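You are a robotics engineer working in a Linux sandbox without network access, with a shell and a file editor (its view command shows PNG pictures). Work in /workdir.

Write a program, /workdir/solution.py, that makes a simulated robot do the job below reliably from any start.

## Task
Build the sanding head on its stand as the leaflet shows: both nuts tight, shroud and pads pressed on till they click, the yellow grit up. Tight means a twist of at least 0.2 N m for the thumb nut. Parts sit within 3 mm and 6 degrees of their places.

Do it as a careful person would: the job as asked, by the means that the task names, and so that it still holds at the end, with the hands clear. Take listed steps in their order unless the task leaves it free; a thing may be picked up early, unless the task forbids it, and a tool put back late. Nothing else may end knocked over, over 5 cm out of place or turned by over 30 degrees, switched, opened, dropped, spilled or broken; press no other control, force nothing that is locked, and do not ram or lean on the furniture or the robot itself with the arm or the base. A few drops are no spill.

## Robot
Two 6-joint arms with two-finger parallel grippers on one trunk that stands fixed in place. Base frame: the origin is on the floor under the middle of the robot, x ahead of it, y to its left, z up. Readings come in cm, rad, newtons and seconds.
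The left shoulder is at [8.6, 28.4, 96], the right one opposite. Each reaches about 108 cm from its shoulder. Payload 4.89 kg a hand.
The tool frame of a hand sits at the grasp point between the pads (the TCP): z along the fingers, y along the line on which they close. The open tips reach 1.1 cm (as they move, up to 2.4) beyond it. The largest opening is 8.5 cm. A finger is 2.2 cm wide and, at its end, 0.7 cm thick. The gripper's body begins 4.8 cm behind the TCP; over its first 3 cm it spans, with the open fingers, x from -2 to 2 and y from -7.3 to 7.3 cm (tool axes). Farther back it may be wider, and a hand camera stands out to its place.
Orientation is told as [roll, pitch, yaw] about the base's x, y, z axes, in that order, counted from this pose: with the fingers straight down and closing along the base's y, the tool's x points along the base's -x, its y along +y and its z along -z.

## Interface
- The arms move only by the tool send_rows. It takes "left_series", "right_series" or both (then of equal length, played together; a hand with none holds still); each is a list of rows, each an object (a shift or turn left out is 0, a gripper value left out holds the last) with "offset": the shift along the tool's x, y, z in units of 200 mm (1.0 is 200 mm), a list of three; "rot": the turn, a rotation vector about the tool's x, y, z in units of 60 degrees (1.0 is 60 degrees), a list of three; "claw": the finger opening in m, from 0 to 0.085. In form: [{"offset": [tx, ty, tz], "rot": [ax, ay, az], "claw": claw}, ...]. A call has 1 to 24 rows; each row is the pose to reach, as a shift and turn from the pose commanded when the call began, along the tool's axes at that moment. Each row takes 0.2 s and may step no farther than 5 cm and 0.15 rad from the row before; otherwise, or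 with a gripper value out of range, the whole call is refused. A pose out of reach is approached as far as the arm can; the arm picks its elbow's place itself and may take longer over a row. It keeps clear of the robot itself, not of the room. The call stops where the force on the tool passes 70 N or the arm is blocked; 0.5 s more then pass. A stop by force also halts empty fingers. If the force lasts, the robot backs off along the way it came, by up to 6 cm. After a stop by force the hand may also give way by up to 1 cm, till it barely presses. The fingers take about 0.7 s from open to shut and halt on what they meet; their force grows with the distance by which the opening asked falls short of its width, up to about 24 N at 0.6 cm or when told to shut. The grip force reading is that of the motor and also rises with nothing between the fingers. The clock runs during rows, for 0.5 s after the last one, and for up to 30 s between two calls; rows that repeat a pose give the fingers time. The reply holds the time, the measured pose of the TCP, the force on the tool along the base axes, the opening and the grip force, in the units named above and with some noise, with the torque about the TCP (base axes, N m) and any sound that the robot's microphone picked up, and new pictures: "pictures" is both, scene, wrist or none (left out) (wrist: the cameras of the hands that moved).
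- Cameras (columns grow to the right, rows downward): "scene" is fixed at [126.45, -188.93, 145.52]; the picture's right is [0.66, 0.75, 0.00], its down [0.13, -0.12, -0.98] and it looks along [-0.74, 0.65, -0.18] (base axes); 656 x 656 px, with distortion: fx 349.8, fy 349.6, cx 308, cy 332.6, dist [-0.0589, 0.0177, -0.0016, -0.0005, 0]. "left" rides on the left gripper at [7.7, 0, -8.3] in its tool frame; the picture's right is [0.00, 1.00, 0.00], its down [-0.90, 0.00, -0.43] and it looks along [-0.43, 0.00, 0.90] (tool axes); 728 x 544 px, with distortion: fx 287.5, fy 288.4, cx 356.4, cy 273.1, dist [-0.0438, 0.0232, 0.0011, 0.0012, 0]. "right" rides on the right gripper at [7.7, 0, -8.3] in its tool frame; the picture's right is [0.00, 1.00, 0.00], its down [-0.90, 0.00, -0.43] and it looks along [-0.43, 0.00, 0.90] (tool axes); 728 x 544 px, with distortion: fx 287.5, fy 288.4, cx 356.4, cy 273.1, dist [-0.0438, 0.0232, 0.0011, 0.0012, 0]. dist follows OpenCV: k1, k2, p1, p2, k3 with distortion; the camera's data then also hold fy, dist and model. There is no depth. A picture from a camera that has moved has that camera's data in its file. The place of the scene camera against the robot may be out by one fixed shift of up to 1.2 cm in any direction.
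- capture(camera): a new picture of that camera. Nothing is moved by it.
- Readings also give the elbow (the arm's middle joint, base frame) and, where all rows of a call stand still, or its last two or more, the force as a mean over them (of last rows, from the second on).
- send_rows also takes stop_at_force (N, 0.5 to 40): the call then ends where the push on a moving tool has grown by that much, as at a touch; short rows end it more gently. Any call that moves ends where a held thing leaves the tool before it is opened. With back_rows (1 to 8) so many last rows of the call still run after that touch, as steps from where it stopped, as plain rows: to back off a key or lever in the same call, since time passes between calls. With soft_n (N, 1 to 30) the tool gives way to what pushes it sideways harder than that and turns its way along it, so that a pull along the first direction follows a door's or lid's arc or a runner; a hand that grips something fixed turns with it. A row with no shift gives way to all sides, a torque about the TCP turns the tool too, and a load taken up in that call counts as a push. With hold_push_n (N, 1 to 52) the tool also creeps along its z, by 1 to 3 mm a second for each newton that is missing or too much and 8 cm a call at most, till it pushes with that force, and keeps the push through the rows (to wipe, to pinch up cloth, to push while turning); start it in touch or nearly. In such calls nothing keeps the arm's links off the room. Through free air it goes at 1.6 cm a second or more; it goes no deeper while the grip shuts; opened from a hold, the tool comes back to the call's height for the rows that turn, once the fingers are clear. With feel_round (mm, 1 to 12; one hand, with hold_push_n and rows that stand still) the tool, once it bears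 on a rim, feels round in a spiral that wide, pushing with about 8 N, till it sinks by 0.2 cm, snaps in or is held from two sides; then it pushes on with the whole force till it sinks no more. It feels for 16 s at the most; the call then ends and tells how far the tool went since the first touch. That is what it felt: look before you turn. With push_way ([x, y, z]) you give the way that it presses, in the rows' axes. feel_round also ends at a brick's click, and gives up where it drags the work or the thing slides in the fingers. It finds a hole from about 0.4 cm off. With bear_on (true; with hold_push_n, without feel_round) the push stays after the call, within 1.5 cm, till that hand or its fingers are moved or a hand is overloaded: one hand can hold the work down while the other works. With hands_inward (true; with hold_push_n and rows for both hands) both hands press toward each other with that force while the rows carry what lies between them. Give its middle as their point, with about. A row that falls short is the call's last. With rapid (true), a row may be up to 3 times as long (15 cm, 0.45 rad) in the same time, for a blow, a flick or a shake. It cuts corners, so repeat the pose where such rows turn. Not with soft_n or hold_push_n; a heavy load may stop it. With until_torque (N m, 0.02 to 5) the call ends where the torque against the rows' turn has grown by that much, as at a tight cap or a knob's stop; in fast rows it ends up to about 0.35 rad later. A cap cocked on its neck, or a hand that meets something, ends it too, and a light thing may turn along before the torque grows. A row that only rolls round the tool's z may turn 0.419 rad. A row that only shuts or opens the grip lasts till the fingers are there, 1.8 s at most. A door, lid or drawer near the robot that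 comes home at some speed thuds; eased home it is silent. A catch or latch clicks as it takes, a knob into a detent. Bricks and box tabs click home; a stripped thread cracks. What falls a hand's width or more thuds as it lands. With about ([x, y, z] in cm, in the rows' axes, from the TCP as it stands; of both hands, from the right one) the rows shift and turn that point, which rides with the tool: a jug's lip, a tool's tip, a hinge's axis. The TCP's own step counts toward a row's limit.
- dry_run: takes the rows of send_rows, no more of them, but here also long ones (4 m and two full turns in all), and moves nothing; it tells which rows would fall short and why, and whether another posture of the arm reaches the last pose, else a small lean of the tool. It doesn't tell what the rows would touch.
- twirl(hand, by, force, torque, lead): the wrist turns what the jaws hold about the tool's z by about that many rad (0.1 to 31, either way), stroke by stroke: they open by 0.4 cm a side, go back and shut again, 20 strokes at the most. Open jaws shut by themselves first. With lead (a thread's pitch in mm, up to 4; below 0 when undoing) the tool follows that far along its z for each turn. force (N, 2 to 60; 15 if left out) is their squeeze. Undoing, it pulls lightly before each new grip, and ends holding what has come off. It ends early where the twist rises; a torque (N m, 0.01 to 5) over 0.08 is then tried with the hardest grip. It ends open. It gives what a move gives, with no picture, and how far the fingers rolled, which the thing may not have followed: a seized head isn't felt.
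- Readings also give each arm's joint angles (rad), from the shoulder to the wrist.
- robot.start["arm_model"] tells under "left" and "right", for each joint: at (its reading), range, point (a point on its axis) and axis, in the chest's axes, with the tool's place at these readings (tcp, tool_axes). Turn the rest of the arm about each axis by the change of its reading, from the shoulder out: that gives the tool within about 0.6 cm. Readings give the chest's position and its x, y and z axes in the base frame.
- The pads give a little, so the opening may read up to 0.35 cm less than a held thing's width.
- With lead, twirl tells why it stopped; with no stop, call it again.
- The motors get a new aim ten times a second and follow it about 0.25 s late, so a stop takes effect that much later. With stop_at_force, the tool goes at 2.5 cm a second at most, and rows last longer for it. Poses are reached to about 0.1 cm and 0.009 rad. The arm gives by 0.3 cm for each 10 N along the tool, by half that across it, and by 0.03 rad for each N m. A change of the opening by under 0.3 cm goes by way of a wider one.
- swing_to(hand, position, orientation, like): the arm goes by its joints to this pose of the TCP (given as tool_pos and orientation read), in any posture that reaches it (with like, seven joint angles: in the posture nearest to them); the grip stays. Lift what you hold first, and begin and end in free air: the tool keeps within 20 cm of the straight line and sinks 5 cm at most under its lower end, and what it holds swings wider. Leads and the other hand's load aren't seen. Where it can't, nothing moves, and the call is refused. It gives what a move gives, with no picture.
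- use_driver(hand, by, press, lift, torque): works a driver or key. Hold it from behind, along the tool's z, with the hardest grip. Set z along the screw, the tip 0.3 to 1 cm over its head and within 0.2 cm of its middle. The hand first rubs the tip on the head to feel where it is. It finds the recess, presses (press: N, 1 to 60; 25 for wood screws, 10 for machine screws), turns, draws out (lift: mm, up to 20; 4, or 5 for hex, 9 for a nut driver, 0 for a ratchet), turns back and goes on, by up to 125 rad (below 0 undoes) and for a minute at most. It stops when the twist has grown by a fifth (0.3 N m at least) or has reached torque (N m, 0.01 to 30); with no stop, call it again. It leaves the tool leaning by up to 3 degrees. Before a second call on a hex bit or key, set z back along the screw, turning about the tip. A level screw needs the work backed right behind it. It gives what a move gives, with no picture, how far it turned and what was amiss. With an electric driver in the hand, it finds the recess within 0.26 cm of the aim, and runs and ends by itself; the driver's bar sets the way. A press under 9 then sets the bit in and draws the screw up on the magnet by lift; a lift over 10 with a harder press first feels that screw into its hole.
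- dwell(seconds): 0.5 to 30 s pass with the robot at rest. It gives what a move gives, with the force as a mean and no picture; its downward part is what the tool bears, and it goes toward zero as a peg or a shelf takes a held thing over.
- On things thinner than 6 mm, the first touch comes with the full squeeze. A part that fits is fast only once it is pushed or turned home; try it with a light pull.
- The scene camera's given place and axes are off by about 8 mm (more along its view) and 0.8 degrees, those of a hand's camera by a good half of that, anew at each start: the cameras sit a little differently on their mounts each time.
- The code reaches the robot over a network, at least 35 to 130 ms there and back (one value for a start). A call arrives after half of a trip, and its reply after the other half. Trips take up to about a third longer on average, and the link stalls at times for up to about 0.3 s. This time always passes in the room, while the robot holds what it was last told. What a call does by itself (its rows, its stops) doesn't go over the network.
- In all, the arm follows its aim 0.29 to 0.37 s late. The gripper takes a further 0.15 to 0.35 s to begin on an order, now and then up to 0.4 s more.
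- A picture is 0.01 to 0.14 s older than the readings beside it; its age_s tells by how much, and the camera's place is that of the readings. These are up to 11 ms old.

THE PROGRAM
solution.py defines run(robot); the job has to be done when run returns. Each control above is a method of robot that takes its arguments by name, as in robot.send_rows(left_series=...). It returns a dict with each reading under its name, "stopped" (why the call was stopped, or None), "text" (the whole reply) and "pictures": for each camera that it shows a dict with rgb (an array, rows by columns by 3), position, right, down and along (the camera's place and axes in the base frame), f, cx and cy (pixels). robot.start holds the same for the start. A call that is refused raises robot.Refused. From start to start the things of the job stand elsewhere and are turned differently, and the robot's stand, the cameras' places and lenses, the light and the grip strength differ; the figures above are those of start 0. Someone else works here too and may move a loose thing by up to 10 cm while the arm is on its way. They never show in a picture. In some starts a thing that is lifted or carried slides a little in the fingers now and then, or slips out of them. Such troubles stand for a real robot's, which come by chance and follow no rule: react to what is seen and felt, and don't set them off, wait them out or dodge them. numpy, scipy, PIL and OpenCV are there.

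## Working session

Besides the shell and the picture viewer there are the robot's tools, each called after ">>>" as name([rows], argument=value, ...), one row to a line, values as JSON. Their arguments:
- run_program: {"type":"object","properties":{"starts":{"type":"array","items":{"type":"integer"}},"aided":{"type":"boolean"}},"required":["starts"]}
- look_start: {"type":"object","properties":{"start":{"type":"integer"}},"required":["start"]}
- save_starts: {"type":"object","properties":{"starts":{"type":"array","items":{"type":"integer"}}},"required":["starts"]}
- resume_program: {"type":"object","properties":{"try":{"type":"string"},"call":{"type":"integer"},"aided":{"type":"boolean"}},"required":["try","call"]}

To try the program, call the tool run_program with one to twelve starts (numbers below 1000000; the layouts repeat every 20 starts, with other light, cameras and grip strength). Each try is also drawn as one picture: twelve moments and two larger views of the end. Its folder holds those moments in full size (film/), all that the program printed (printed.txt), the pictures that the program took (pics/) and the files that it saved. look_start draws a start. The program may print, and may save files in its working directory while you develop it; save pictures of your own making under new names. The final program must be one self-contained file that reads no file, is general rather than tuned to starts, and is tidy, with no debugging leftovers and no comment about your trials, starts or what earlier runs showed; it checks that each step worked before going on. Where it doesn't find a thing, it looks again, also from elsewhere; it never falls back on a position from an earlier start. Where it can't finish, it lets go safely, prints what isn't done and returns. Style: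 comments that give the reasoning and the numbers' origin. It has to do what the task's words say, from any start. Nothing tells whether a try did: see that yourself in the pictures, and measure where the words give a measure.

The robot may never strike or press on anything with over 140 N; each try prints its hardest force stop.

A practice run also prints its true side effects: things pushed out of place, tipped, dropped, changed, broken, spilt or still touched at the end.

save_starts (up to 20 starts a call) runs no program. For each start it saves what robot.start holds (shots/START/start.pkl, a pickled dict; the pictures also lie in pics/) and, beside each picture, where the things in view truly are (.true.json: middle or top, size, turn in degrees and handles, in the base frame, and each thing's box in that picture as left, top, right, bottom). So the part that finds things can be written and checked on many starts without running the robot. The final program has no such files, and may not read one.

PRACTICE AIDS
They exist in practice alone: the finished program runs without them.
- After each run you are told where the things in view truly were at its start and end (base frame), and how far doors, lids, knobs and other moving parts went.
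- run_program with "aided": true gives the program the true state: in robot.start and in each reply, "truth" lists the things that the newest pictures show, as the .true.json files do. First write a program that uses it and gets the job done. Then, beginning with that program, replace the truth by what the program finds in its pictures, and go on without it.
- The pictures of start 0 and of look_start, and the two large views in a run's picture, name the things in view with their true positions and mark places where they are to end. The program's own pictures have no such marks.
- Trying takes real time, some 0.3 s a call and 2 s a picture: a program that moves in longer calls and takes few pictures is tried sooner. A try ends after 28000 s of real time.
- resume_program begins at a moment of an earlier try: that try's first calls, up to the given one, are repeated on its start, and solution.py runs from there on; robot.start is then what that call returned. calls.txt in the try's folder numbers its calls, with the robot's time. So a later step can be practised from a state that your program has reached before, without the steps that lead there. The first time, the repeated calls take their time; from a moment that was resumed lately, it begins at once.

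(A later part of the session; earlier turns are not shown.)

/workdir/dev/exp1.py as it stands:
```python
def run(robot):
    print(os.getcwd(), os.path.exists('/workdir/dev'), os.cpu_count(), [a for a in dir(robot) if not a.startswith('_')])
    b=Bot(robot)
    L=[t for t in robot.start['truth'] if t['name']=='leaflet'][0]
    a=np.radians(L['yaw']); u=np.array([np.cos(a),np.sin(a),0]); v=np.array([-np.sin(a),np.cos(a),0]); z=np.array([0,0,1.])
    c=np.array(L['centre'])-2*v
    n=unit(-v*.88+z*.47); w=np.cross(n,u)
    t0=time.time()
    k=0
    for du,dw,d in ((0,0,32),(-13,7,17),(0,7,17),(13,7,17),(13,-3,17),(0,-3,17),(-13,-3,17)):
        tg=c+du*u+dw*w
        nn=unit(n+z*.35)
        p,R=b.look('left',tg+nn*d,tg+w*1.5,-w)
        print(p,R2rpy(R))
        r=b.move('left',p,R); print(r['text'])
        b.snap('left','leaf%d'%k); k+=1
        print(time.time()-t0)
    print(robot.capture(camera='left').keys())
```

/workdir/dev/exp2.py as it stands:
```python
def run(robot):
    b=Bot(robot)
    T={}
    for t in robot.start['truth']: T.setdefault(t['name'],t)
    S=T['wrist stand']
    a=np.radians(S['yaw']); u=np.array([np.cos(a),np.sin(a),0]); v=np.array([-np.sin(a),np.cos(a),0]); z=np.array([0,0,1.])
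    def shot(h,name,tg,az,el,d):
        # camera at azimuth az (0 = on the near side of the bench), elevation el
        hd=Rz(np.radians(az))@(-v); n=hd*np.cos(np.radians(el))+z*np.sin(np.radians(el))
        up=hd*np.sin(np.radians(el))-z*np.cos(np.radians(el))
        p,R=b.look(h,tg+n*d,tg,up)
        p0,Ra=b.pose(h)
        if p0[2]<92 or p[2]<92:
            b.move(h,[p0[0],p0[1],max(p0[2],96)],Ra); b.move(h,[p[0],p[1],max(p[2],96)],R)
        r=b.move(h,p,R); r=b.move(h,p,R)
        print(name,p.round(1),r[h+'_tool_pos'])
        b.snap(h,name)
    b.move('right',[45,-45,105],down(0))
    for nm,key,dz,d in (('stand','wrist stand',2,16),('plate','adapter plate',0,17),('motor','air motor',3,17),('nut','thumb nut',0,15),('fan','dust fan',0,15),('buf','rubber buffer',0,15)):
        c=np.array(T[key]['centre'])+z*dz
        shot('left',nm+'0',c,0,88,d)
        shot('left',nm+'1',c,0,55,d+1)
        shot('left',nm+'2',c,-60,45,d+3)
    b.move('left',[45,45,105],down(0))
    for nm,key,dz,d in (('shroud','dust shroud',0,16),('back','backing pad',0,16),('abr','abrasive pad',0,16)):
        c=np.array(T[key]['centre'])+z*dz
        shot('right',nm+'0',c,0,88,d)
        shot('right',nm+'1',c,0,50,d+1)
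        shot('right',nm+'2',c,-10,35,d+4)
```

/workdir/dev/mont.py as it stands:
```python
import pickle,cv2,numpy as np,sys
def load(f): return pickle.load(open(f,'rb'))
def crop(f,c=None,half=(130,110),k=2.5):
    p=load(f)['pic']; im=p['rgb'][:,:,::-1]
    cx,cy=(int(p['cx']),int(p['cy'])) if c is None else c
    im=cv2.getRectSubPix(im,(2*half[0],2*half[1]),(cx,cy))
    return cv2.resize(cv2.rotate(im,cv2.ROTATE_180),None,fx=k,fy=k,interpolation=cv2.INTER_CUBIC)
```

View /workdir/pics/m1.png

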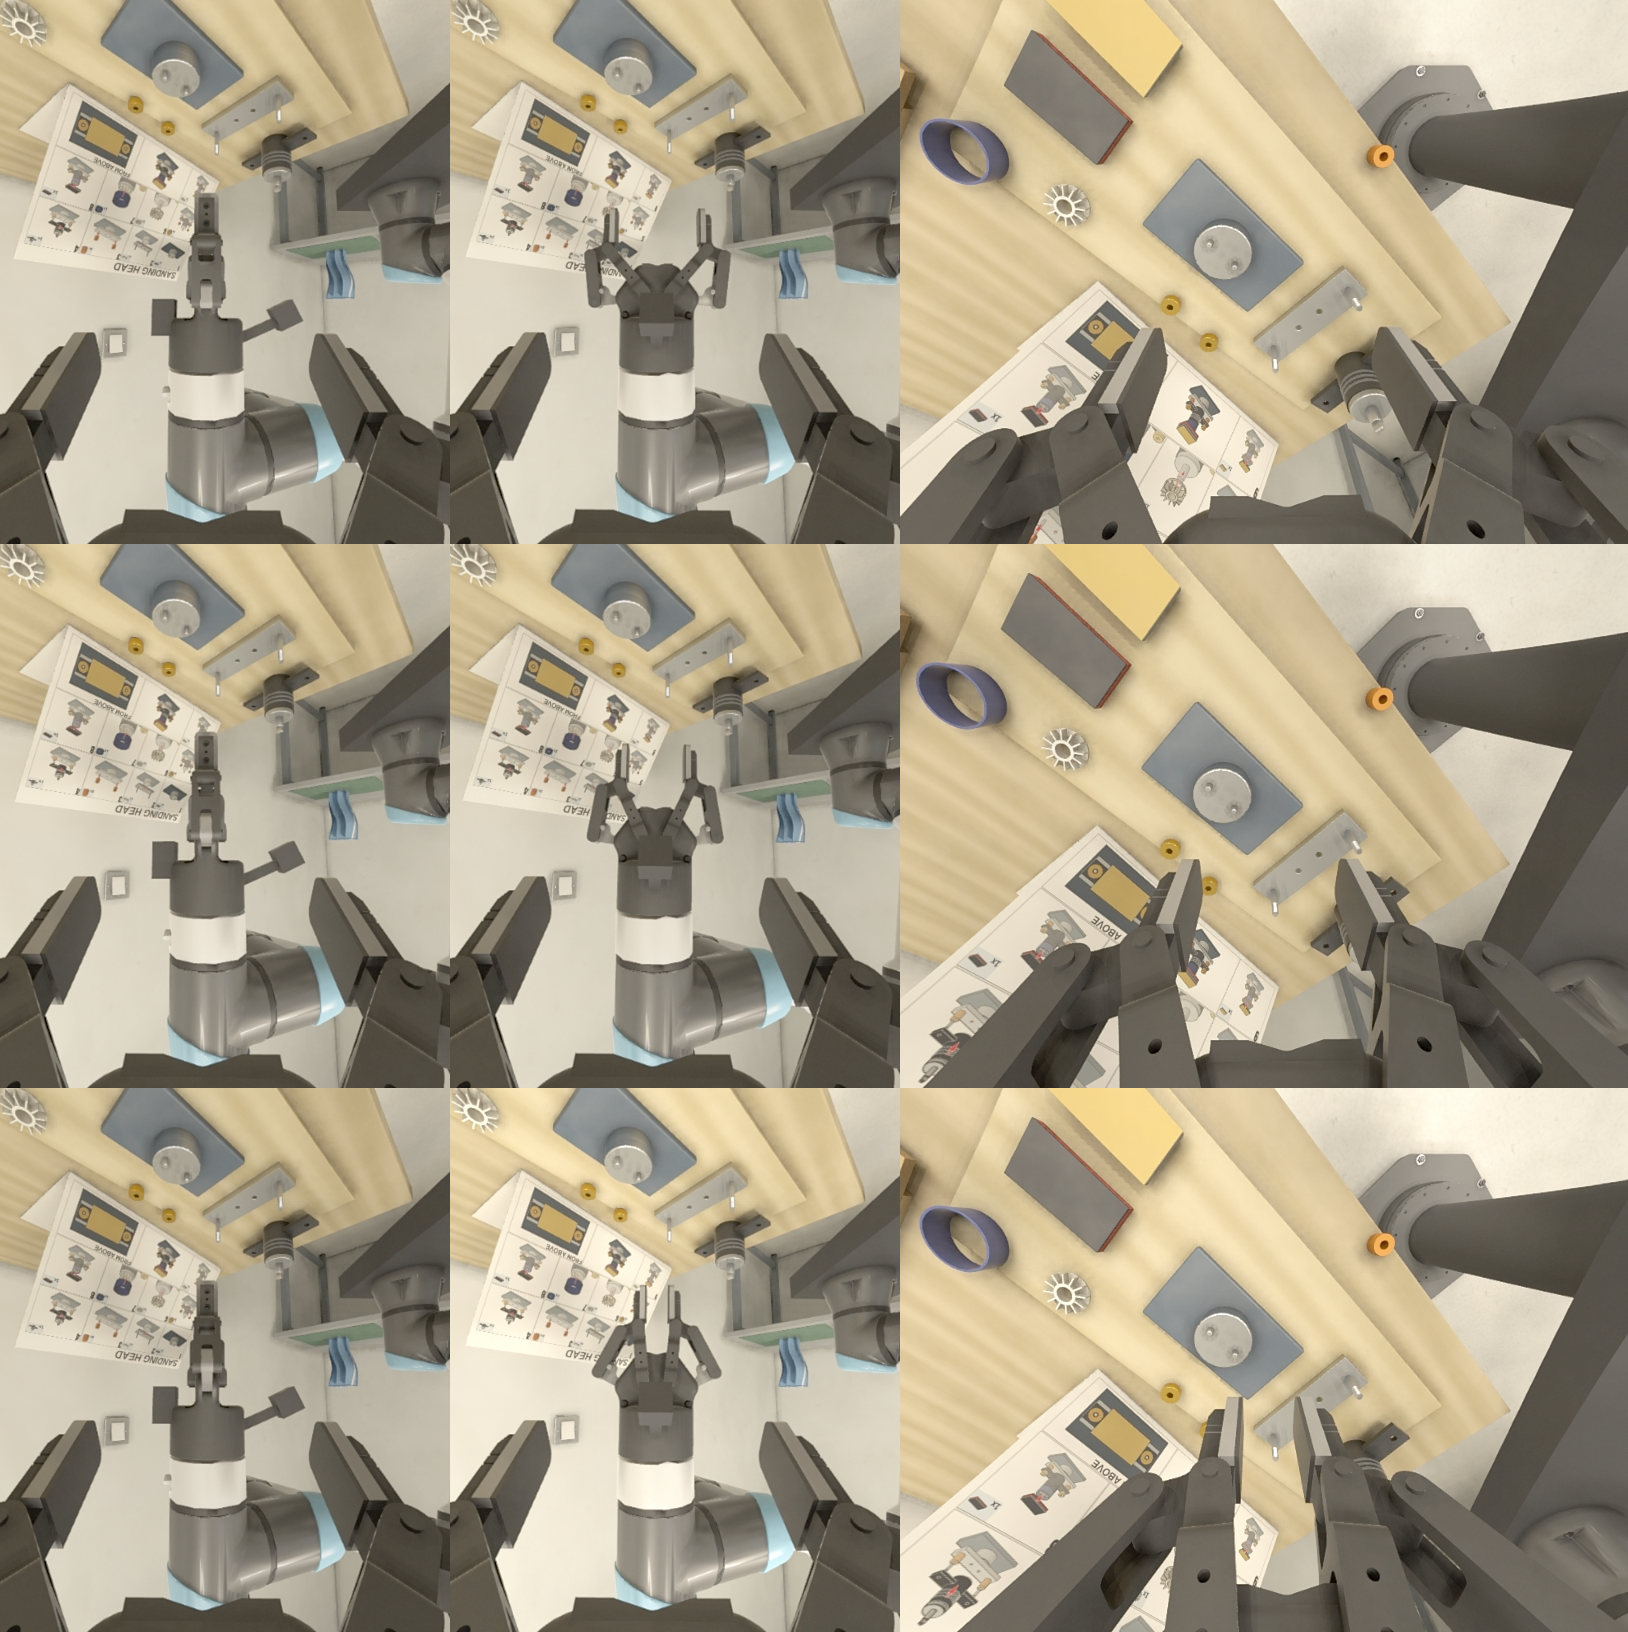

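```bash
mkdir -p /workdir/src; cd /workdir; cat > src/10_geometry.py <<'E'
import itertools

import cv2
import numpy as np
from scipy import ndimage
from scipy.spatial.transform import Rotation

# ----------------------------------------------------------------------------------------------
# Geometry. Lengths are cm and angles rad; a pose is a 4 x 4 matrix.
# ----------------------------------------------------------------------------------------------

UP = np.array([0.0, 0.0, 1.0])
FINGERS_DOWN = np.diag([-1.0, 1.0, -1.0])  # the tool's axes at the orientation [0, 0, 0]
HANDS = ("left", "right")


def unit(v):
    return np.asarray(v, float) / (np.linalg.norm(v) + 1e-12)


def turn(vector):
    return cv2.Rodrigues(np.asarray(vector, float))[0]


def turn_vector(matrix):
    return Rotation.from_matrix(matrix[:3, :3]).as_rotvec()


def pose(rotation=np.eye(3), place=(0, 0, 0)):
    result = np.eye(4)
    result[:3, :3], result[:3, 3] = rotation, place
    return result


def shift(x, y, z):
    return pose(place=(x, y, z))


def spin(angle):
    return pose(turn(UP * angle))


def inverse(a):
    return pose(a[:3, :3].T, -a[:3, :3].T @ a[:3, 3])


def carry(a, points):
    return np.asarray(points, float) @ a[:3, :3].T + a[:3, 3]


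def moved(a, by):
    return pose(a[:3, :3], a[:3, 3] + by)


def nudged(a, step):
    """The pose after a shift step[:3] and a turn step[3:], both in its own axes."""
    return a @ pose(turn(step[3:]), step[:3])


def angle_between(a, b):
    return float(np.arccos(np.clip(unit(a) @ unit(b), -1, 1)))


def turn_onto(a, b):
    """The shortest turn that takes the direction a to b."""
    axis = np.cross(a, b)
    if np.linalg.norm(axis) < 1e-9:
        axis = np.cross(a, [0.6, 0.8, 0.01])
    return turn(unit(axis) * angle_between(a, b))


def heading(a):
    return float(np.arctan2(a[1, 0], a[0, 0]))


def lean(a):
    return angle_between(a[:3, 2], UP)


def gap_between(a, b):
    """Distance and angle between two poses."""
    return np.linalg.norm(a[:3, 3] - b[:3, 3]), np.linalg.norm(turn_vector(a[:3, :3].T @ b[:3, :3]))


def between(a, b, part):
    rotation = a[:3, :3] @ turn(part * turn_vector(a[:3, :3].T @ b[:3, :3]))
    return pose(rotation, a[:3, 3] + part * (b[:3, 3] - a[:3, 3]))


class Box:
    def __init__(self, low, high):
        self.low, self.high = np.array(low, float), np.array(high, float)

    def span(self, origins, ways, grow):
        """Where rays enter and leave the solid, which is grown by `grow` all round."""
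        ways = np.where(np.abs(ways) < 1e-9, 1e-9, ways)
        a, b = (self.low - grow - origins) / ways, (self.high + grow - origins) / ways
        return np.minimum(a, b).max(1), np.maximum(a, b).min(1)

    def distance(self, points):
        out = np.maximum(self.low - points, points - self.high)
        return np.linalg.norm(np.maximum(out, 0), axis=-1) + np.minimum(out.max(-1), 0)

    def surface(self, pitch):
        axes = [np.linspace(a, b, int(np.ceil((b - a) / pitch)) + 1) for a, b in zip(self.low, self.high)]
        grid = np.stack(np.meshgrid(*axes), -1).reshape(-1, 3)
        return grid[self.distance(grid) > -1e-6]


class Cylinder:
    """Its axis is parallel to z and passes through (x, 0)."""

    def __init__(self, radius, bottom, top, x=0.0):
        self.radius, self.bottom, self.top, self.axis = radius, bottom, top, np.array([x, 0.0])

    def span(self, origins, ways, grow):
        o, w = origins[:, :2] - self.axis, ways[:, :2]
        a, b = (w * w).sum(1) + 1e-12, (o * w).sum(1)
        square = b * b - a * ((o * o).sum(1) - (self.radius + grow) ** 2)
        root = np.where(square > 0, np.sqrt(np.abs(square)), -1e3)
        rise = np.where(np.abs(ways[:, 2]) < 1e-9, 1e-9, ways[:, 2])
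        low, high = (self.bottom - grow - origins[:, 2]) / rise, (self.top + grow - origins[:, 2]) / rise
        return (np.maximum((-b - root) / a, np.minimum(low, high)),
                np.minimum((-b + root) / a, np.maximum(low, high)))

    def distance(self, points):
        side = np.linalg.norm(points[..., :2] - self.axis, axis=-1) - self.radius
        end = np.maximum(self.bottom - points[..., 2], points[..., 2] - self.top)
        return np.hypot(np.maximum(side, 0), np.maximum(end, 0)) + np.minimum(np.maximum(side, end), 0)

    def surface(self, pitch):
        angles = np.linspace(0, 2 * np.pi, 4 * int(np.ceil(1.6 * self.radius / pitch) + 1), endpoint=False)
        heights = np.linspace(self.bottom, self.top, int(np.ceil((self.top - self.bottom) / pitch)) + 1)
        return np.array([[self.axis[0] + self.radius * np.cos(a), self.radius * np.sin(a), z]
                         for a in angles for z in heights])
E
cat > dev/meas.py <<'E'
import sys,pickle; sys.path.insert(0,'/workdir/dev')
exec(open('/workdir/src/10_geometry.py').read())
from scipy.optimize import least_squares
np.set_printoptions(precision=3,suppress=True,linewidth=160)
def load(f): return pickle.load(open(f,'rb'))
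def campose(p): return pose(Rotation.from_matrix(np.c_[p['right'],p['down'],p['along']]).as_matrix(),p['position'])
def proj(p,C,X):
    c=carry(inverse(C),X); x,y=c[:,0]/c[:,2],c[:,1]/c[:,2]; k1,k2,p1,p2,_=p['dist']; r=x*x+y*y; g=1+k1*r+k2*r*r
    return np.c_[p['f']*(x*g+2*p1*x*y+p2*(r+2*x*x))+p['cx'],p['fy']*(y*g+p1*(r+2*y*y)+2*p2*x*y)+p['cy']]
def ring(r,z,x=0,n=48):
    a=np.linspace(0,2*np.pi,n,endpoint=False); return np.c_[x+r*np.cos(a),r*np.sin(a),0*a+z],np.c_[-np.sin(a),np.cos(a),0*a]
def line(a,b,n):
    a,b=np.array(a,float),np.array(b,float); t=(np.arange(n)+.5)/n; t=.06+.88*t; return a+t[:,None]*(b-a),np.tile(unit(b-a),(n,1))
def rect(a,b,z,n=24): return [line((-a,s*b,z),(a,s*b,z),n) for s in(1,-1)]+[line((s*a,-b,z),(s*a,b,z),n//2) for s in(1,-1)]
def sil(r,z0,z1,x,eye,n=8):
    d=eye[:2]-[x,0]; L=np.linalg.norm(d); a=np.arctan2(d[1],d[0]); b=np.arccos(min(r/L,1))
    return [line((x+r*np.cos(a+s*b),r*np.sin(a+s*b),z0),(x+r*np.cos(a+s*b),r*np.sin(a+s*b),z1),n) for s in(1,-1)]
M={}
def stand(d,e):
    return rect(d['a'],d['b'],d['t'])+[ring(d['r'],d['h'],n=72),ring(d['r'],d['t'])]+sil(d['r'],d['t'],d['h'],0,e)+sum([[ring(d['tr'],d['ph'],s*d['px'],12)]+sil(d['pr'],d['h'],d['ph']-.2,s*d['px'],e,4) for s in(1,-1)],[])+rect(d['a'],d['b'],0.1),[Box((-d['a'],-d['b'],0),(d['a'],d['b'],d['t'])),Cylinder(d['r'],0,d['h'])]+[Cylinder(d['pr'],0,d['ph']-.2,s*d['px']) for s in(1,-1)]
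M['stand']=(stand,dict(a=8.5,b=5,t=1.,r=3.15,h=4.,px=1.8,pr=.4,tr=.25,ph=5.),'wrist stand')
def plate(d,e):
    return rect(d['a'],d['b'],d['t'])+rect(d['a'],d['b'],0)+sum([[ring(d['hr'],d['t'],s*d['hx'],24),ring(d['tr'],d['h'],s*d['sx'],12),ring(d['sr'],d['t'],s*d['sx'],12)]+sil(d['sr'],d['t'],d['h']-.2,s*d['sx'],e) for s in(1,-1)],[]),[Box((-d['a'],-d['b'],0),(d['a'],d['b'],d['t']))]+[Cylinder(d['sr'],0,d['h']-.2,s*d['sx']) for s in(1,-1)]
M['plate']=(plate,dict(a=8,b=2.5,t=1.2,hr=.45,hx=1.8,sx=6.5,sr=.4,tr=.3,h=5.8),'adapter plate')
def motor(d,e):
    return rect(d['a'],d['b'],d['e1'])+rect(d['a'],d['b'],d['e0'])+[ring(d['hr'],d['e1'],s*d['hx'],24) for s in(1,-1)]+[ring(d['r'],0),ring(d['r'],d['h']),ring(d['cr'],d['ch']),ring(d['sr'],d['ch'],n=20),ring(d['sr'],d['sh'],n=20)]+sil(d['r'],0,d['h'],0,e,16)+sil(d['sr'],d['ch'],d['sh'],0,e)+rect(d['ta'],d['tb'],d['th'],8),[Box((-d['a'],-d['b'],d['e0']),(d['a'],d['b'],d['e1'])),Cylinder(d['r'],0,d['h']),Cylinder(d['cr'],0,d['ch']),Cylinder(d['sr'],0,d['sh']),Box((-d['ta'],-d['tb'],0),(d['ta'],d['tb'],d['th']))]
M['motor']=(motor,dict(a=8,b=1.8,e0=1.6,e1=2.2,hr=.48,hx=6.5,r=2.85,h=7,cr=2.65,ch=7.8,sr=.8,sh=9.8,ta=.6,tb=.3,th=10.8),'air motor')
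def tube(d,e):
    return [ring(d['r'],d['h']),ring(d['i'],d['h'],n=24),ring(d['r'],d.get('z0',0))]+sil(d['r'],d.get('z0',0),d['h'],0,e),[Cylinder(d['r'],d.get('z0',0),d['h'])]
M['nut']=(tube,dict(r=1.28,i=.43,h=1.6,z0=.5),'thumb nut')
M['buf']=(tube,dict(r=1.08,i=.45,h=2.2),'rubber buffer')
M['shroud']=(tube,dict(r=3,i=2.75,h=2.6),'dust shroud')
def fan(d,e): return [ring(d['r'],d['t']),ring(d['o'],d['h']),ring(d['i'],d['h'])],[Cylinder(d['o'],0,d['h'])]
M['fan']=(fan,dict(r=2.25,t=.15,o=1.15,i=.85,h=1.3),'dust fan')
def pad(d,e): return rect(d['a'],d['b'],d['h'])+rect(d['a'],d['b'],d['m'])+rect(d['a0'],d['b0'],0),[Box((-d['a'],-d['b'],d['m']),(d['a'],d['b'],d['h'])),Box((-d['a0'],-d['b0'],0),(d['a0'],d['b0'],d['m']))]
M['back']=(pad,dict(a=5,b=2.9,h=1.5,m=1.15,a0=5,b0=2.9),'backing pad')
M['abr']=(pad,dict(a=5,b=2.9,h=1.,m=.85,a0=4.9,b0=2.8),'abrasive pad')
D='/workdir/runs/003_start6/'
def run(names,hand):
    V=[(n,load(D+n+str(i)+'.pkl')) for n in names for i in range(3)]
    P0={}
    for n in names:
        v=[x for m,x in V if m==n][1]; ts=[t for t in v['truth'] if t['name']==M[n][2]]
        C=campose(v['pic']); t=min(ts,key=lambda t:np.linalg.norm(proj(v['pic'],C,np.array([t['centre']]))-[356,273]))
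        P0[n]=moved(spin(np.radians(t['yaw'])),[*t['centre'][:2],t['foot_top_z'][0]])
    x=np.r_[np.zeros(6),np.concatenate([np.r_[0,0,0,list(M[n][1].values())] for n in names])]; x0=x.copy()
    def un(x):
        o={};k=6
        for n in names:
            m=len(M[n][1]); o[n]=(nudged(P0[n],np.r_[x[k:k+2],0,0,0,x[k+2]]),dict(zip(M[n][1],x[k+3:k+3+m])));k+=3+m
        return o
    def pts(x,n,v,o):
        C=nudged(campose(v['pic']),x[:6]); T,d=o[n]; e=carry(inverse(T),C[:3,3]); cs,so=M[n][0](d,e)
        return C,T,e,np.vstack([c[0] for c in cs]),np.vstack([c[1] for c in cs]),so
    for it,rad in enumerate((14,12,10,8,6,5,4,3,3,2,2)):
        o=un(x); cor=[]
        for n,v in V:
            C,T,e,X,Tn,so=pts(x,n,v,o); p=v['pic']; W=e-X; W/=np.linalg.norm(W,axis=1)[:,None]; ok=np.ones(len(X),bool)
            for s in so: a,b=s.span(X,W,-.02); ok&=~(b-np.maximum(a,0)>0)
            q=proj(p,C,carry(T,X)); t=proj(p,C,carry(T,X+.01*Tn))-q; t/=np.linalg.norm(t,axis=1)[:,None]; N=np.c_[-t[:,1],t[:,0]]
            im=cv2.GaussianBlur(p['rgb'].astype(np.float32),(0,0),.7); ss=np.arange(-rad-1,rad+1.01,.5)
            pr=sum(cv2.remap(im,(q[:,None]+ss[None,:,None]*N[:,None]+k*t[:,None]).astype(np.float32),None,cv2.INTER_CUBIC) for k in(-1,0,1))/3
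            g=np.linalg.norm(pr[:,2:]-pr[:,:-2],axis=2); s2=ss[1:-1]; pk=(g[:,1:-1]>=g[:,:-2])&(g[:,1:-1]>g[:,2:]); sc=pk*np.minimum(g[:,1:-1],25)*np.exp(-.5*(s2[1:-1]/(rad*.7))**2)
            j=sc.argmax(1)+1; i=np.arange(len(X)); off=s2[j]+.25*(g[i,j-1]-g[i,j+1])/(g[i,j-1]-2*g[i,j]+g[i,j+1]-1e-6)
            ok&=(sc.max(1)>3)&(q[:,1]<320+np.clip(90-np.abs(q[:,0]-356),0,90)*3)&(q[:,1]>2)
            cor.append((ok,q+off[:,None]*N,N,q))
        def f(x):
            o=un(x); r=[]
            for (n,v),(ok,q,N,_) in zip(V,cor):
                C,T,e,X,_,_=pts(x,n,v,o); r.append(((proj(v['pic'],C,carry(T,X[ok]))-q[ok])*N[ok]).sum(1))
            w=np.ones(len(x))*(300 if it<4 else 1.); w[:3]=.3; w[3:6]=10; k=6
            for n in names: w[k:k+3]=5; k+=3+len(M[n][1])
            return np.r_[np.concatenate(r),(x-x0)*w]
        for _ in range(3):
            r=f(x); J=np.stack([(f(x+1e-4*np.eye(len(x))[i])-r)/1e-4 for i in range(len(x))],1); w=1/(1+(r/(rad*.25))**2); w[-len(x):]=1
            x=x-np.linalg.solve(J.T@(J*w[:,None]),J.T@(w*r))
        print(rad,np.median(np.abs(r)),x[:6])
    for n,(T,d) in un(x).items(): print(n,T[:3,3],np.degrees(heading(T)).round(2),{k:round(float(v),3) for k,v in d.items()})
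    ims=[]
    for (n,v),(ok,q,N,q0) in zip(V,cor):
        k=4; im=cv2.resize(v['pic']['rgb'][:,:,::-1],None,fx=k,fy=k,interpolation=cv2.INTER_CUBIC)
        for a in q0[ok]: cv2.circle(im,tuple(np.round((a+.5)*k-.5).astype(int)),2,(0,0,255),-1)
        lo=np.maximum((q0.min(0)-8)*k,0).astype(int); hi=((q0.max(0)+8)*k).astype(int); cv2.imwrite(f'/workdir/pics/fit_{n}{len(ims)%3}.png',im[lo[1]:hi[1],lo[0]:hi[0]]); ims.append(1)
run(['stand','plate','motor','nut','fan','buf'],'left')
run(['shroud','back','abr'],'right')
E
time python3 dev/meas.py
```

```text
14 2.35105934873416 [-0.009 -0.08   0.013 -0.005 -0.015  0.004]
12 0.8401899637539678 [-0.082 -0.056  0.107 -0.004 -0.018  0.027]
10 0.5671783329618105 [-0.356 -0.013  0.134 -0.002 -0.004  0.015]
8 0.41914820498218575 [-0.472 -0.019  0.148 -0.003  0.001  0.01 ]
6 0.27716555484277794 [-0.575 -0.047  0.215 -0.005  0.007  0.004]
5 0.2561390119447282 [-0.602 -0.066  0.244 -0.006  0.008  0.003]
4 0.2402113952416357 [-0.598 -0.071  0.324 -0.006  0.008  0.004]
3 0.2299479086964588 [-0.594 -0.073  0.347 -0.006  0.008  0.005]
3 0.22092181412326903 [-0.595 -0.074  0.359 -0.006  0.008  0.005]
2 0.21733884953957722 [-0.595 -0.075  0.367 -0.006  0.008  0.005]
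2 0.2171650086792196 [-0.594 -0.075  0.373 -0.006  0.008  0.005]
stand [59.008  8.777 75.2  ] -45.06 {'a': 8.349, 'b': 4.894, 't': 1.12, 'r': 3.088, 'h': 3.908, 'px': 1.787, 'pr': 0.399, 'tr': 0.25, 'ph': 4.91}
plate [48.383 19.374 75.2  ] 44.81 {'a': 7.917, 'b': 2.471, 't': 1.162, 'hr': 0.438, 'hx': 1.789, 'sx': 6.459, 'sr': 0.384, 'tr': 0.289, 'h': 5.756}
motor [40.738 28.558 75.2  ] 50.93 {'a': 7.914, 'b': 1.778, 'e0': 1.844, 'e1': 2.63, 'hr': 0.489, 'hx': 6.446, 'r': 2.849, 'h': 7.25, 'cr': 2.628, 'ch': 7.764, 'sr': 0.79, 'sh': 9.832, 'ta': 0.61, 'tb': 0.199, 'th': 10.753}
nut [66.469 17.109 75.2  ] -140.37 {'r': 1.263, 'i': 0.43, 'h': 1.594, 'z0': 0.577}
fan [76.724  4.157 75.2  ] -11.01 {'r': 2.257, 't': 0.253, 'o': 1.169, 'i': 0.846, 'h': 1.278}
buf [42.017 -0.844 74.   ] 24.35 {'r': 1.088, 'i': 0.462, 'h': 2.181}
14 0.857039144276627 [ 0.043 -0.061  0.263  0.004  0.002  0.006]
12 0.47409290271782195 [ 0.071 -0.05   0.269  0.005  0.001  0.002]
10 0.40112026680243323 [ 0.053 -0.038  0.27   0.006  0.001  0.   ]
8 0.3944761723201597 [ 0.01  -0.019  0.279  0.006  0.002 -0.   ]
6 0.21678646274438365 [ 0.057 -0.158  0.478  0.003  0.001 -0.002]
5 0.22147297975214877 [ 0.047 -0.16   0.489  0.004  0.002 -0.001]
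4 0.2202181041763437 [ 0.032 -0.181  0.499  0.003  0.002 -0.   ]
3 0.2379761585373508 [ 0.022 -0.195  0.484  0.002  0.002 -0.   ]
3 0.24706587694340992 [ 0.022 -0.195  0.479  0.002  0.002 -0.   ]
2 0.24053165445069646 [ 0.019 -0.198  0.469  0.002  0.002 -0.001]
2 0.23349825152922388 [ 0.019 -0.201  0.474  0.002  0.002 -0.   ]
shroud [85.107 -1.421 75.2  ] -2.84 {'r': 2.934, 'i': 2.695, 'h': 2.505}
back [73.563 -5.742 75.2  ] -45.3 {'a': 4.958, 'b': 2.875, 'h': 1.395, 'm': 1.019, 'a0': 5.0, 'b0': 2.887}
abr [ 67.532 -11.763  76.   ] -45.27 {'a': 4.954, 'b': 2.886, 'h': 0.944, 'm': 0.944, 'a0': 4.9, 'b0': 2.767}
real	0m29.063s
user	0m30.436s
sys	0m0.402s
```

```bash
cd /workdir; cat > dev/mech.py <<'E'
import pickle
np.set_printoptions(precision=3,suppress=True,linewidth=160)
def tool_down(yaw,p): return pose(turn(UP*yaw)@FINGERS_DOWN,p)
def tip(g): return 1.1-4.4+np.sqrt(5.75**2-(g/2-.55)**2)
class A:
    def __init__(s,robot,h):
        s.r=robot; s.h=h; s.last=robot.start; s.cmd=s.now()
    def now(s): return pose(Rotation.from_euler('xyz',s.last[s.h+'_orientation']).as_matrix()@FINGERS_DOWN,s.last[s.h+'_tool_pos'])
    def tell(s,tag):
        r=s.last;h=s.h
        extra={k:v for k,v in r.items() if not any(k.startswith(x) for x in('left_','right_','chest','text','pictures','truth','clock','left joints','right joints')) and v is not None}
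        print('%s t=%.1f'%(tag,r['clock']),r[h+'_tool_pos'],r[h+'_orientation'],'F',r[h+'_force'],'T',r[h+'_wrist_torque'],'gap',r[h+'_finger_gap'],r[h+'_gripper_force'],extra)
    def rows(s,ps,claw=None,**kw):
        out=[]
        for P in ps:
            d=inverse(s.cmd)@P; row={'offset':(d[:3,3]/20).tolist(),'rot':(turn_vector(d)/(np.pi/3)).tolist()}
            if claw is not None: row['claw']=claw/100
            out.append(row)
        s.last=s.r.send_rows(**{s.h+'_series':out},**kw)
        s.cmd=ps[-1]
        d,a=gap_between(s.cmd,s.now())
        if s.last['stopped'] or 'hold_push_n' in kw or d>.25 or a>.015: s.cmd=s.now()
        return s.last
    def go(s,P,claw=None,step=4.,**kw):
        d,a=gap_between(s.cmd,P); n=max(1,int(np.ceil(max(d/step,a/.14))))
        ps=[between(s.cmd,P,i/n) for i in range(1,n+1)]
        for i in range(0,n,24):
            if s.rows(ps[i:i+24],claw,**kw)['stopped']: break
    def grip(s,g): s.rows([s.cmd]*2,g)
    def creep(s,P,hs):
        bias=np.zeros(3)
        for h in hs:
            s.go(moved(P,UP*h+bias)); e=moved(P,UP*h)[:3,3]-s.now()[:3,3]; print('   err',e); bias=bias+.7*e
        return moved(P,bias)
    def snap(s,name):
        r=s.r.capture(camera=s.h); pickle.dump(dict(pic=r['pictures'][s.h],tool=s.now(),gap=s.last[s.h+'_finger_gap'],truth=r.get('truth')),open(name+'.pkl','wb'))
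        return r.get('truth')
    def over(s,P,z,claw=None):
        c=s.cmd
        if c[2,3]<z: s.go(pose(c[:3,:3],[c[0,3],c[1,3],z]))
        s.go(pose(P[:3,:3],[P[0,3],P[1,3],z]),claw)
S=np.array([59.01,8.79,75.2]); Y=np.radians(-45.0); U=np.array([np.cos(Y),np.sin(Y),0])
def show(tr,name):
    for t in tr or []:
        if t['name'] in(name,): print('   TRUE',t['name'],t['centre'],t['yaw'],t['tilt'],t['foot_top_z'],{k:v for k,v in t.items() if k not in('name','centre','yaw','tilt','foot_top_z','size','box')})
def pick(a,tag,p,yaw,w,tipz,z=92):
    P=tool_down(yaw,np.array(p)+UP*(tipz+tip(w))); a.over(P,z,min(8.5,w+1.6)); a.go(moved(P,UP*7)); a.snap(tag+'_pre'); Q=a.creep(P,[4,2]); a.go(Q); a.grip(0); a.tell(tag+' gripped'); a.snap(tag+'_grip')
    a.go(moved(a.cmd,UP*6)); a.tell(tag+' lifted'); a.snap(tag+'_held')
def put(a,tag,name,p,yaw,w,tipz,entry,z,push=10):
    P=tool_down(yaw,np.array(p)+UP*(tipz+tip(w))); a.over(P,z); Q=a.creep(P,[entry+1.5,entry+.9,entry+.3]); show(a.snap(tag+'_above'),name)
    a.go(moved(Q,-UP*.3),step=.25,stop_at_force=6); a.tell(tag+' down'); print('   short',a.now()[2,3]-P[2,3])
    if a.now()[2,3]-P[2,3]>.4:
        a.rows([a.cmd]*3,hold_push_n=push,feel_round=3); a.tell(tag+' felt'); print('   short',a.now()[2,3]-P[2,3])
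    else:
        a.rows([a.cmd]*8,hold_push_n=push); a.tell(tag+' pushed'); print('   short',a.now()[2,3]-P[2,3])
    show(a.snap(tag+'_in'),name)
def free(a,tag,name,w,up=7):
    a.grip(w+1.2); a.tell(tag+' open'); a.go(moved(a.cmd,UP*up)); show(a.snap(tag+'_after'),name)
E
cat > dev/exp4.py <<'E'
def run(robot):
    L=A(robot,'left'); R=A(robot,'right')
    R.go(tool_down(0,[45,-45,105]))
    pick(L,'plate',[48.39,19.39,75.2],np.radians(44.85),5,.25)
    put(L,'plate','adapter plate',S+UP*4,Y,5,.25,1,92); free(L,'plate','adapter plate',5)
    pick(L,'buf0',[42.04,-.83,74],Y,2.2,.7)
    put(L,'buf0','rubber buffer',S+UP*5.2-6.5*U,Y,2.2,.7,4.6,94); free(L,'buf0','rubber buffer',2.2)
    pick(L,'buf1',[64.8,-17.5,74],Y,2.2,.7)
    put(L,'buf1','rubber buffer',S+UP*5.2+6.5*U,Y,2.2,.7,4.6,94); free(L,'buf1','rubber buffer',2.2)
    pick(L,'motor',[40.75,28.58,75.2],np.radians(50.95),5.8,4.8,96)
    put(L,'motor','air motor',S+UP*5.4,Y,5.8,4.8,2.4,97); free(L,'motor','air motor',5.8)
    pick(L,'nut0',[66.48,17.14,75.2],np.radians(-144+180+15-90),2.5,.6,97)
    put(L,'nut0','thumb nut',S+UP*8-6.5*U,Y,2.5,.6,1.8,97,push=6)
    for i in range(3):
        L.go(L.cmd@spin(.7),hold_push_n=5); L.tell('turn')
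        L.grip(3.3); L.go(L.cmd@spin(-.7)); L.grip(0); L.tell('regrip')
    show(L.snap('nut0_turned'),'thumb nut')
E
cat src/10_geometry.py dev/mech.py dev/exp4.py > solution.py
```

```text
(no output)
```

>>> run_program(starts=[6], aided=true)

```text
start 6: the program ran to its end; ended at 167 s after 125 calls; force stops 0; side effects: head motor is still touched; head nut0 is still touched; picture: runs/005_start6/film.png
truly, at the start (base frame, cm): adapter plate middle [48.4, 19.4, 78.1], turned 45.0 degrees; air motor middle [40.8, 28.6, 80.6], turned 51.0 degrees; rubber buffer middle [42.1, -0.8, 75.1], turned 28.0 degrees; rubber buffer middle [64.8, -17.5, 75.1], turned 62.0 degrees; dust fan middle [76.8, 4.2, 75.8], turned -11.0 degrees; thumb nut middle [66.5, 17.2, 76.0], turned -144.0 degrees; thumb nut middle [62.0, 23.3, 76.0], turned -166.0 degrees; dust shroud middle [85.1, -1.3, 76.5], turned 9.0 degrees; backing pad middle [73.5, -5.7, 75.9], turned -45.0 degrees; abrasive pad middle [67.5, -11.7, 76.5], turned -45.0 degrees; leaflet middle [71.6, 37.1, 87.3], turned -53.0 degrees; wrist stand middle [59.0, 8.8, 77.7], turned -45.0 degrees; sanding head kit board middle [59.0, 8.8, 75.0], turned -45.0 degrees
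truly, at the end (base frame, cm): adapter plate middle [59.1, 8.8, 82.1], turned -46.0 degrees; air motor middle [59.0, 8.6, 86.8], turned -45.0 degrees; rubber buffer middle [54.6, 13.4, 81.5], turned 25.0 degrees; rubber buffer middle [61.5, 5.1, 81.4], turned 40.0 degrees; dust fan middle [76.8, 4.2, 75.8], turned -11.0 degrees; thumb nut middle [54.5, 13.5, 84.9], turned 89.0 degrees; thumb nut middle [62.0, 23.3, 76.0], turned -166.0 degrees; dust shroud middle [85.1, -1.4, 76.5], turned 9.0 degrees; backing pad middle [73.5, -5.7, 75.9], turned -45.0 degrees; abrasive pad middle [67.6, -11.4, 76.5], turned -41.0 degrees; wrist stand middle [59.1, 8.8, 77.7], turned -45.0 degrees; sanding head kit board middle [59.0, 8.8, 75.0], turned -45.0 degrees; leaflet middle [71.6, 37.1, 87.3], turned -53.0 degrees; sander head middle [73.9, 2.6, 50.7], turned to -0.0 degrees (shut 0.0, open 70.0)
truly, parts that move: sander head turns from 0 (shut) to 70 (open) degrees: -0 at the start, -0 to -0 on the way, -0 at the end; forearm link turns from 0 (shut) to 90 (open) degrees: -0 at the start, -0 to -0 on the way, -0 at the end
ain, or is held from two sides; the commanded pose is now the measured one'}
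   short 0.8421432946392144
   TRUE air motor [59.1, 8.7, 86.8] -45.0 0 [81.4, 92.2] {}
motor open t=108.5 [59.18, 8.66, 88.19] [0.0, 0.042, -0.787] F [0.0, 0.0, 0.7] T [0.01, -0.03, -0.02] gap 7.04 0.0 {}
   TRUE air motor [59.0, 8.6, 86.8] -45.0 2 [81.3, 92.3] {}
   err [-0.04  -0.08   0.037]
   err [-0.09  -0.09   0.067]
nut0 gripped t=118.0 [66.39, 17.11, 78.18] [0.0, 0.002, -0.684] F [-0.6, 0.0, 0.8] T [0.01, 0.04, 0.0] gap 2.52 35.6 {}
nut0 lifted t=119.2 [66.25, 17.26, 84.13] [0.0, 0.0, -0.684] F [-0.5, -0.1, -1.6] T [0.01, 0.0, 0.02] gap 2.52 35.5 {}
   err [ 0.184 -0.174 -0.123]
   err [-0.096  0.266  0.117]
   err [-0.126  0.056  0.037]
   TRUE thumb nut [54.6, 13.3, 86.1] -152.0 0 [85.3, 86.9] {}
   TRUE thumb nut [62.0, 23.3, 76.0] -166.0 0 [75.2, 76.8] {}
nut0 down t=127.2 [54.54, 13.37, 87.89] [-0.005, 0.003, -0.778] F [-1.5, 0.6, -0.9] T [0.02, 0.03, 0.01] gap 2.52 35.5 {'stopped': "stopped in row 5 (left hand): the force on the tool changed by as much as was asked; the commanded pose now lies on the row's line, as far along as the tool got", 'stopped in row 5 (left hand)': "the force on the tool changed by as much as was asked; the commanded pose now lies on the row's line, as far along as the tool got"}
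   short 1.6827677460961894
nut0 felt t=146.1 [54.38, 13.45, 87.02] [0.0, -0.005, -0.782] F [-2.1, -1.8, 6.2] T [-0.06, 0.04, 0.0] gap 2.52 35.7 {'the left tool went since the first touch': [-0.05, 0.06, -0.1]}
   short 0.8127677460961849
   TRUE thumb nut [54.4, 13.4, 84.9] -153.0 0 [84.1, 85.7] {}
   TRUE thumb nut [62.0, 23.3, 76.0] -166.0 0 [75.2, 76.8] {}
turn t=148.0 [54.42, 13.43, 87.02] [0.006, 0.0, -1.478] F [0.3, -0.6, 3.1] T [0.03, 0.0, 0.05] gap 2.52 35.9 {}
regrip t=152.9 [54.39, 13.51, 86.8] [0.003, -0.007, -0.782] F [-0.8, 0.2, 0.8] T [-0.01, -0.01, -0.02] gap 2.52 35.4 {}
turn t=154.6 [54.44, 13.53, 86.77] [0.005, -0.003, -1.48] F [1.6, 0.8, 4.6] T [-0.05, -0.02, 0.03] gap 2.48 35.7 {}
regrip t=160.0 [54.42, 13.58, 86.6] [0.004, -0.002, -0.78] F [0.3, 0.3, 0.4] T [0.01, -0.02, 0.01] gap 2.53 36.1 {}
turn t=161.8 [54.47, 13.61, 86.58] [0.004, -0.004, -1.48] F [0.2, 0.7, 5.0] T [-0.02, -0.02, 0.03] gap 2.53 36.2 {}
regrip t=166.9 [54.4, 13.56, 86.43] [0.004, -0.005, -0.782] F [-0.1, 0.0, 1.5] T [-0.02, 0.04, 0.06] gap 2.56 35.7 {}
   TRUE thumb nut [54.5, 13.5, 84.9] 89.0 0 [84.1, 85.7] {}
   TRUE thumb nut [62.0, 23.3, 76.0] -166.0 0 [75.2, 76.8] {}
```

```bash
cd /workdir; grep -v "err" runs/005_start6/printed.txt | sed "s/'stopped in row.*//; s/the force on the tool changed by as much as was asked; the commanded pose now lies on the row's line, as far along as the tool got/FORCE/" | head -48 | cut -c1-330; python3 -c "
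import sys; sys.path.insert(0,'dev')
from mont import *
d='runs/005_start6/'
g=lambda n: load(d+n+'.pkl')['pic']['rgb'][:,:,::-1][90:544,130:590]
cv2.imwrite('pics/m1.png',np.vstack([np.hstack([g(n+'_'+k) for k in ('held','above','in','after' if n!='nut0' else 'turned')]) for n in ('plate','buf1','motor','nut0')]))
"
```

```text
plate gripped t=11.3 [48.38, 19.37, 77.57] [0.002, 0.0, 0.784] F [-0.9, 1.0, 4.0] T [-0.11, 0.23, -0.03] gap 5.0 36.2 {}
plate lifted t=12.6 [48.42, 19.4, 83.46] [0.002, 0.002, 0.784] F [0.6, -0.6, -3.1] T [0.0, 0.0, 0.04] gap 5.0 36.0 {}
   TRUE adapter plate [59.1, 8.8, 83.4] -45.0 0 [80.5, 86.3] {}
plate down t=22.4 [58.99, 8.86, 81.77] [0.0, -0.002, -0.784] F [-0.2, 0.2, -3.4] T [0.04, 0.01, -0.03] gap 5.0 35.7 {'stopped': "stopped in row 7 (left hand): FORCE", 
   short 0.2107486654805797
plate pushed t=24.8 [58.98, 8.85, 81.57] [0.002, -0.002, -0.784] F [-5.5, 5.2, 5.9] T [-0.14, 0.03, 0.0] gap 5.0 35.9 {}
   short 0.010748665480576847
   TRUE adapter plate [59.1, 8.8, 82.1] -45.0 0 [79.2, 85.0] {}
plate open t=26.8 [58.98, 8.85, 81.57] [0.002, -0.002, -0.784] F [-0.6, -0.2, 0.2] T [0.01, -0.01, -0.01] gap 6.23 0.0 {}
   TRUE adapter plate [59.1, 8.8, 82.1] -45.0 0 [79.2, 85.0] {}
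buf0 gripped t=36.8 [41.97, -0.9, 77.14] [-0.005, 0.004, -0.789] F [-0.5, 0.1, -0.1] T [-0.05, 0.01, 0.04] gap 2.06 35.4 {}
buf0 lifted t=38.0 [42.01, -0.82, 83.07] [-0.005, 0.004, -0.789] F [-0.7, -0.2, 0.4] T [0.0, 0.0, -0.01] gap 2.06 35.7 {}
   TRUE rubber buffer [54.4, 13.4, 86.4] 27.0 1 [85.3, 87.5] {}
   TRUE rubber buffer [64.8, -17.5, 75.1] 62.0 0 [74.0, 76.2] {}
buf0 down t=47.3 [54.38, 13.42, 86.33] [-0.005, 0.002, -0.789] F [0.8, -0.3, 0.3] T [-0.05, -0.02, -0.01] gap 2.06 36.2 {'stopped': "stopped in row 11 (left hand): FORCE", 
   short 2.806364791498325
buf0 felt t=51.7 [54.31, 13.48, 83.33] [-0.003, -0.005, -0.792] F [-0.2, -0.3, 2.8] T [-0.02, -0.06, -0.04] gap 2.06 36.4 {'stopped': 
   short -0.19363520850167504
   TRUE rubber buffer [54.3, 13.5, 81.3] 27.0 3 [80.2, 82.5] {}
   TRUE rubber buffer [64.8, -17.5, 75.1] 62.0 0 [74.0, 76.2] {}
buf0 open t=53.5 [54.35, 13.49, 83.25] [-0.003, -0.005, -0.792] F [0.0, -0.2, 0.1] T [0.01, 0.0, 0.02] gap 3.42 0.2 {}
   TRUE rubber buffer [54.4, 13.4, 81.5] 27.0 0 [80.4, 82.6] {}
   TRUE rubber buffer [64.8, -17.5, 75.1] 62.0 0 [74.0, 76.2] {}
buf1 gripped t=64.2 [65.0, -17.42, 77.58] [0.016, -0.007, -0.784] F [3.5, 7.2, 10.8] T [0.37, -0.11, -0.03] gap 2.08 35.6 {}
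buf1 lifted t=65.5 [64.84, -17.43, 82.99] [0.0, -0.009, -0.785] F [-1.0, -0.2, -0.5] T [0.01, -0.01, 0.01] gap 2.08 36.3 {}
   TRUE rubber buffer [54.4, 13.4, 81.5] 27.0 0 [80.4, 82.6] {}
   TRUE rubber buffer [63.5, 4.1, 86.1] 63.0 1 [85.0, 87.2] {}
buf1 down t=73.4 [63.72, 4.07, 88.43] [0.002, -0.002, -0.787] F [-0.7, -1.1, 2.2] T [-0.01, 0.03, -0.03] gap 2.08 35.8 {'stopped': "stopped in row 4 (left hand): FORCE", 
   short 4.9063647914983335
buf1 felt t=77.4 [64.09, 3.81, 87.96] [0.011, -0.021, -0.797] F [0.6, 0.4, 2.8] T [-0.01, 0.04, 0.01] gap 2.08 35.6 {'stopped': 
   short 4.43636479149832
   TRUE rubber buffer [54.7, 13.2, 82.9] 27.0 9 [81.6, 84.2] {}
   TRUE rubber buffer [64.1, 3.8, 85.5] 63.0 1 [84.4, 86.6] {}
buf1 open t=79.0 [64.08, 3.82, 87.97] [0.011, -0.021, -0.797] F [-0.1, 0.1, 0.7] T [-0.02, 0.03, 0.01] gap 3.41 0.1 {}
   TRUE rubber buffer [54.4, 13.3, 81.5] 27.0 0 [80.4, 82.6] {}
   TRUE rubber buffer [61.5, 5.2, 81.4] 41.0 90 [80.0, 82.9] {}
motor gripped t=91.2 [40.76, 28.66, 81.99] [0.004, 0.0, 0.89] F [1.5, 0.4, -0.2] T [0.01, 0.04, 0.03] gap 5.82 35.4 {}
motor lifted t=92.4 [40.61, 28.7, 87.85] [0.002, 0.0, 0.89] F [0.4, 0.2, -5.3] T [0.0, 0.03, 0.0] gap 5.82 35.6 {}
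   TRUE air motor [58.9, 8.7, 88.6] -45.0 0 [83.2, 94.1] {}
motor down t=102.2 [58.97, 8.7, 89.28] [0.002, 0.004, -0.784] F [-0.2, -0.1, -2.0] T [-0.04, -0.07, 0.01] gap 5.82 35.8 {'stopped': "stopped in row 6 (left hand): FORCE", 
   short 1.9321432946392179
motor felt t=106.7 [59.18, 8.66, 88.19] [0.0, 0.042, -0.787] F [0.3, 0.2, -2.2] T [0.02, -0.02, -0.01] gap 5.82 35.9 {'stopped': 
   short 0.8421432946392144
   TRUE air motor [59.1, 8.7, 86.8] -45.0 0 [81.4, 92.2] {}
motor open t=108.5 [59.18, 8.66, 88.19] [0.0, 0.042, -0.787] F [0.0, 0.0, 0.7] T [0.01, -0.03, -0.02] gap 7.04 0.0 {}
   TRUE air motor [59.0, 8.6, 86.8] -45.0 2 [81.3, 92.3] {}
nut0 gripped t=118.0 [66.39, 17.11, 78.18] [0.0, 0.002, -0.684] F [-0.6, 0.0, 0.8] T [0.01, 0.04, 0.0] gap 2.52 35.6 {}
nut0 lifted t=119.2 [66.25, 17.26, 84.13] [0.0, 0.0, -0.684] F [-0.5, -0.1, -1.6] T [0.01, 0.0, 0.02] gap 2.52 35.5 {}
```

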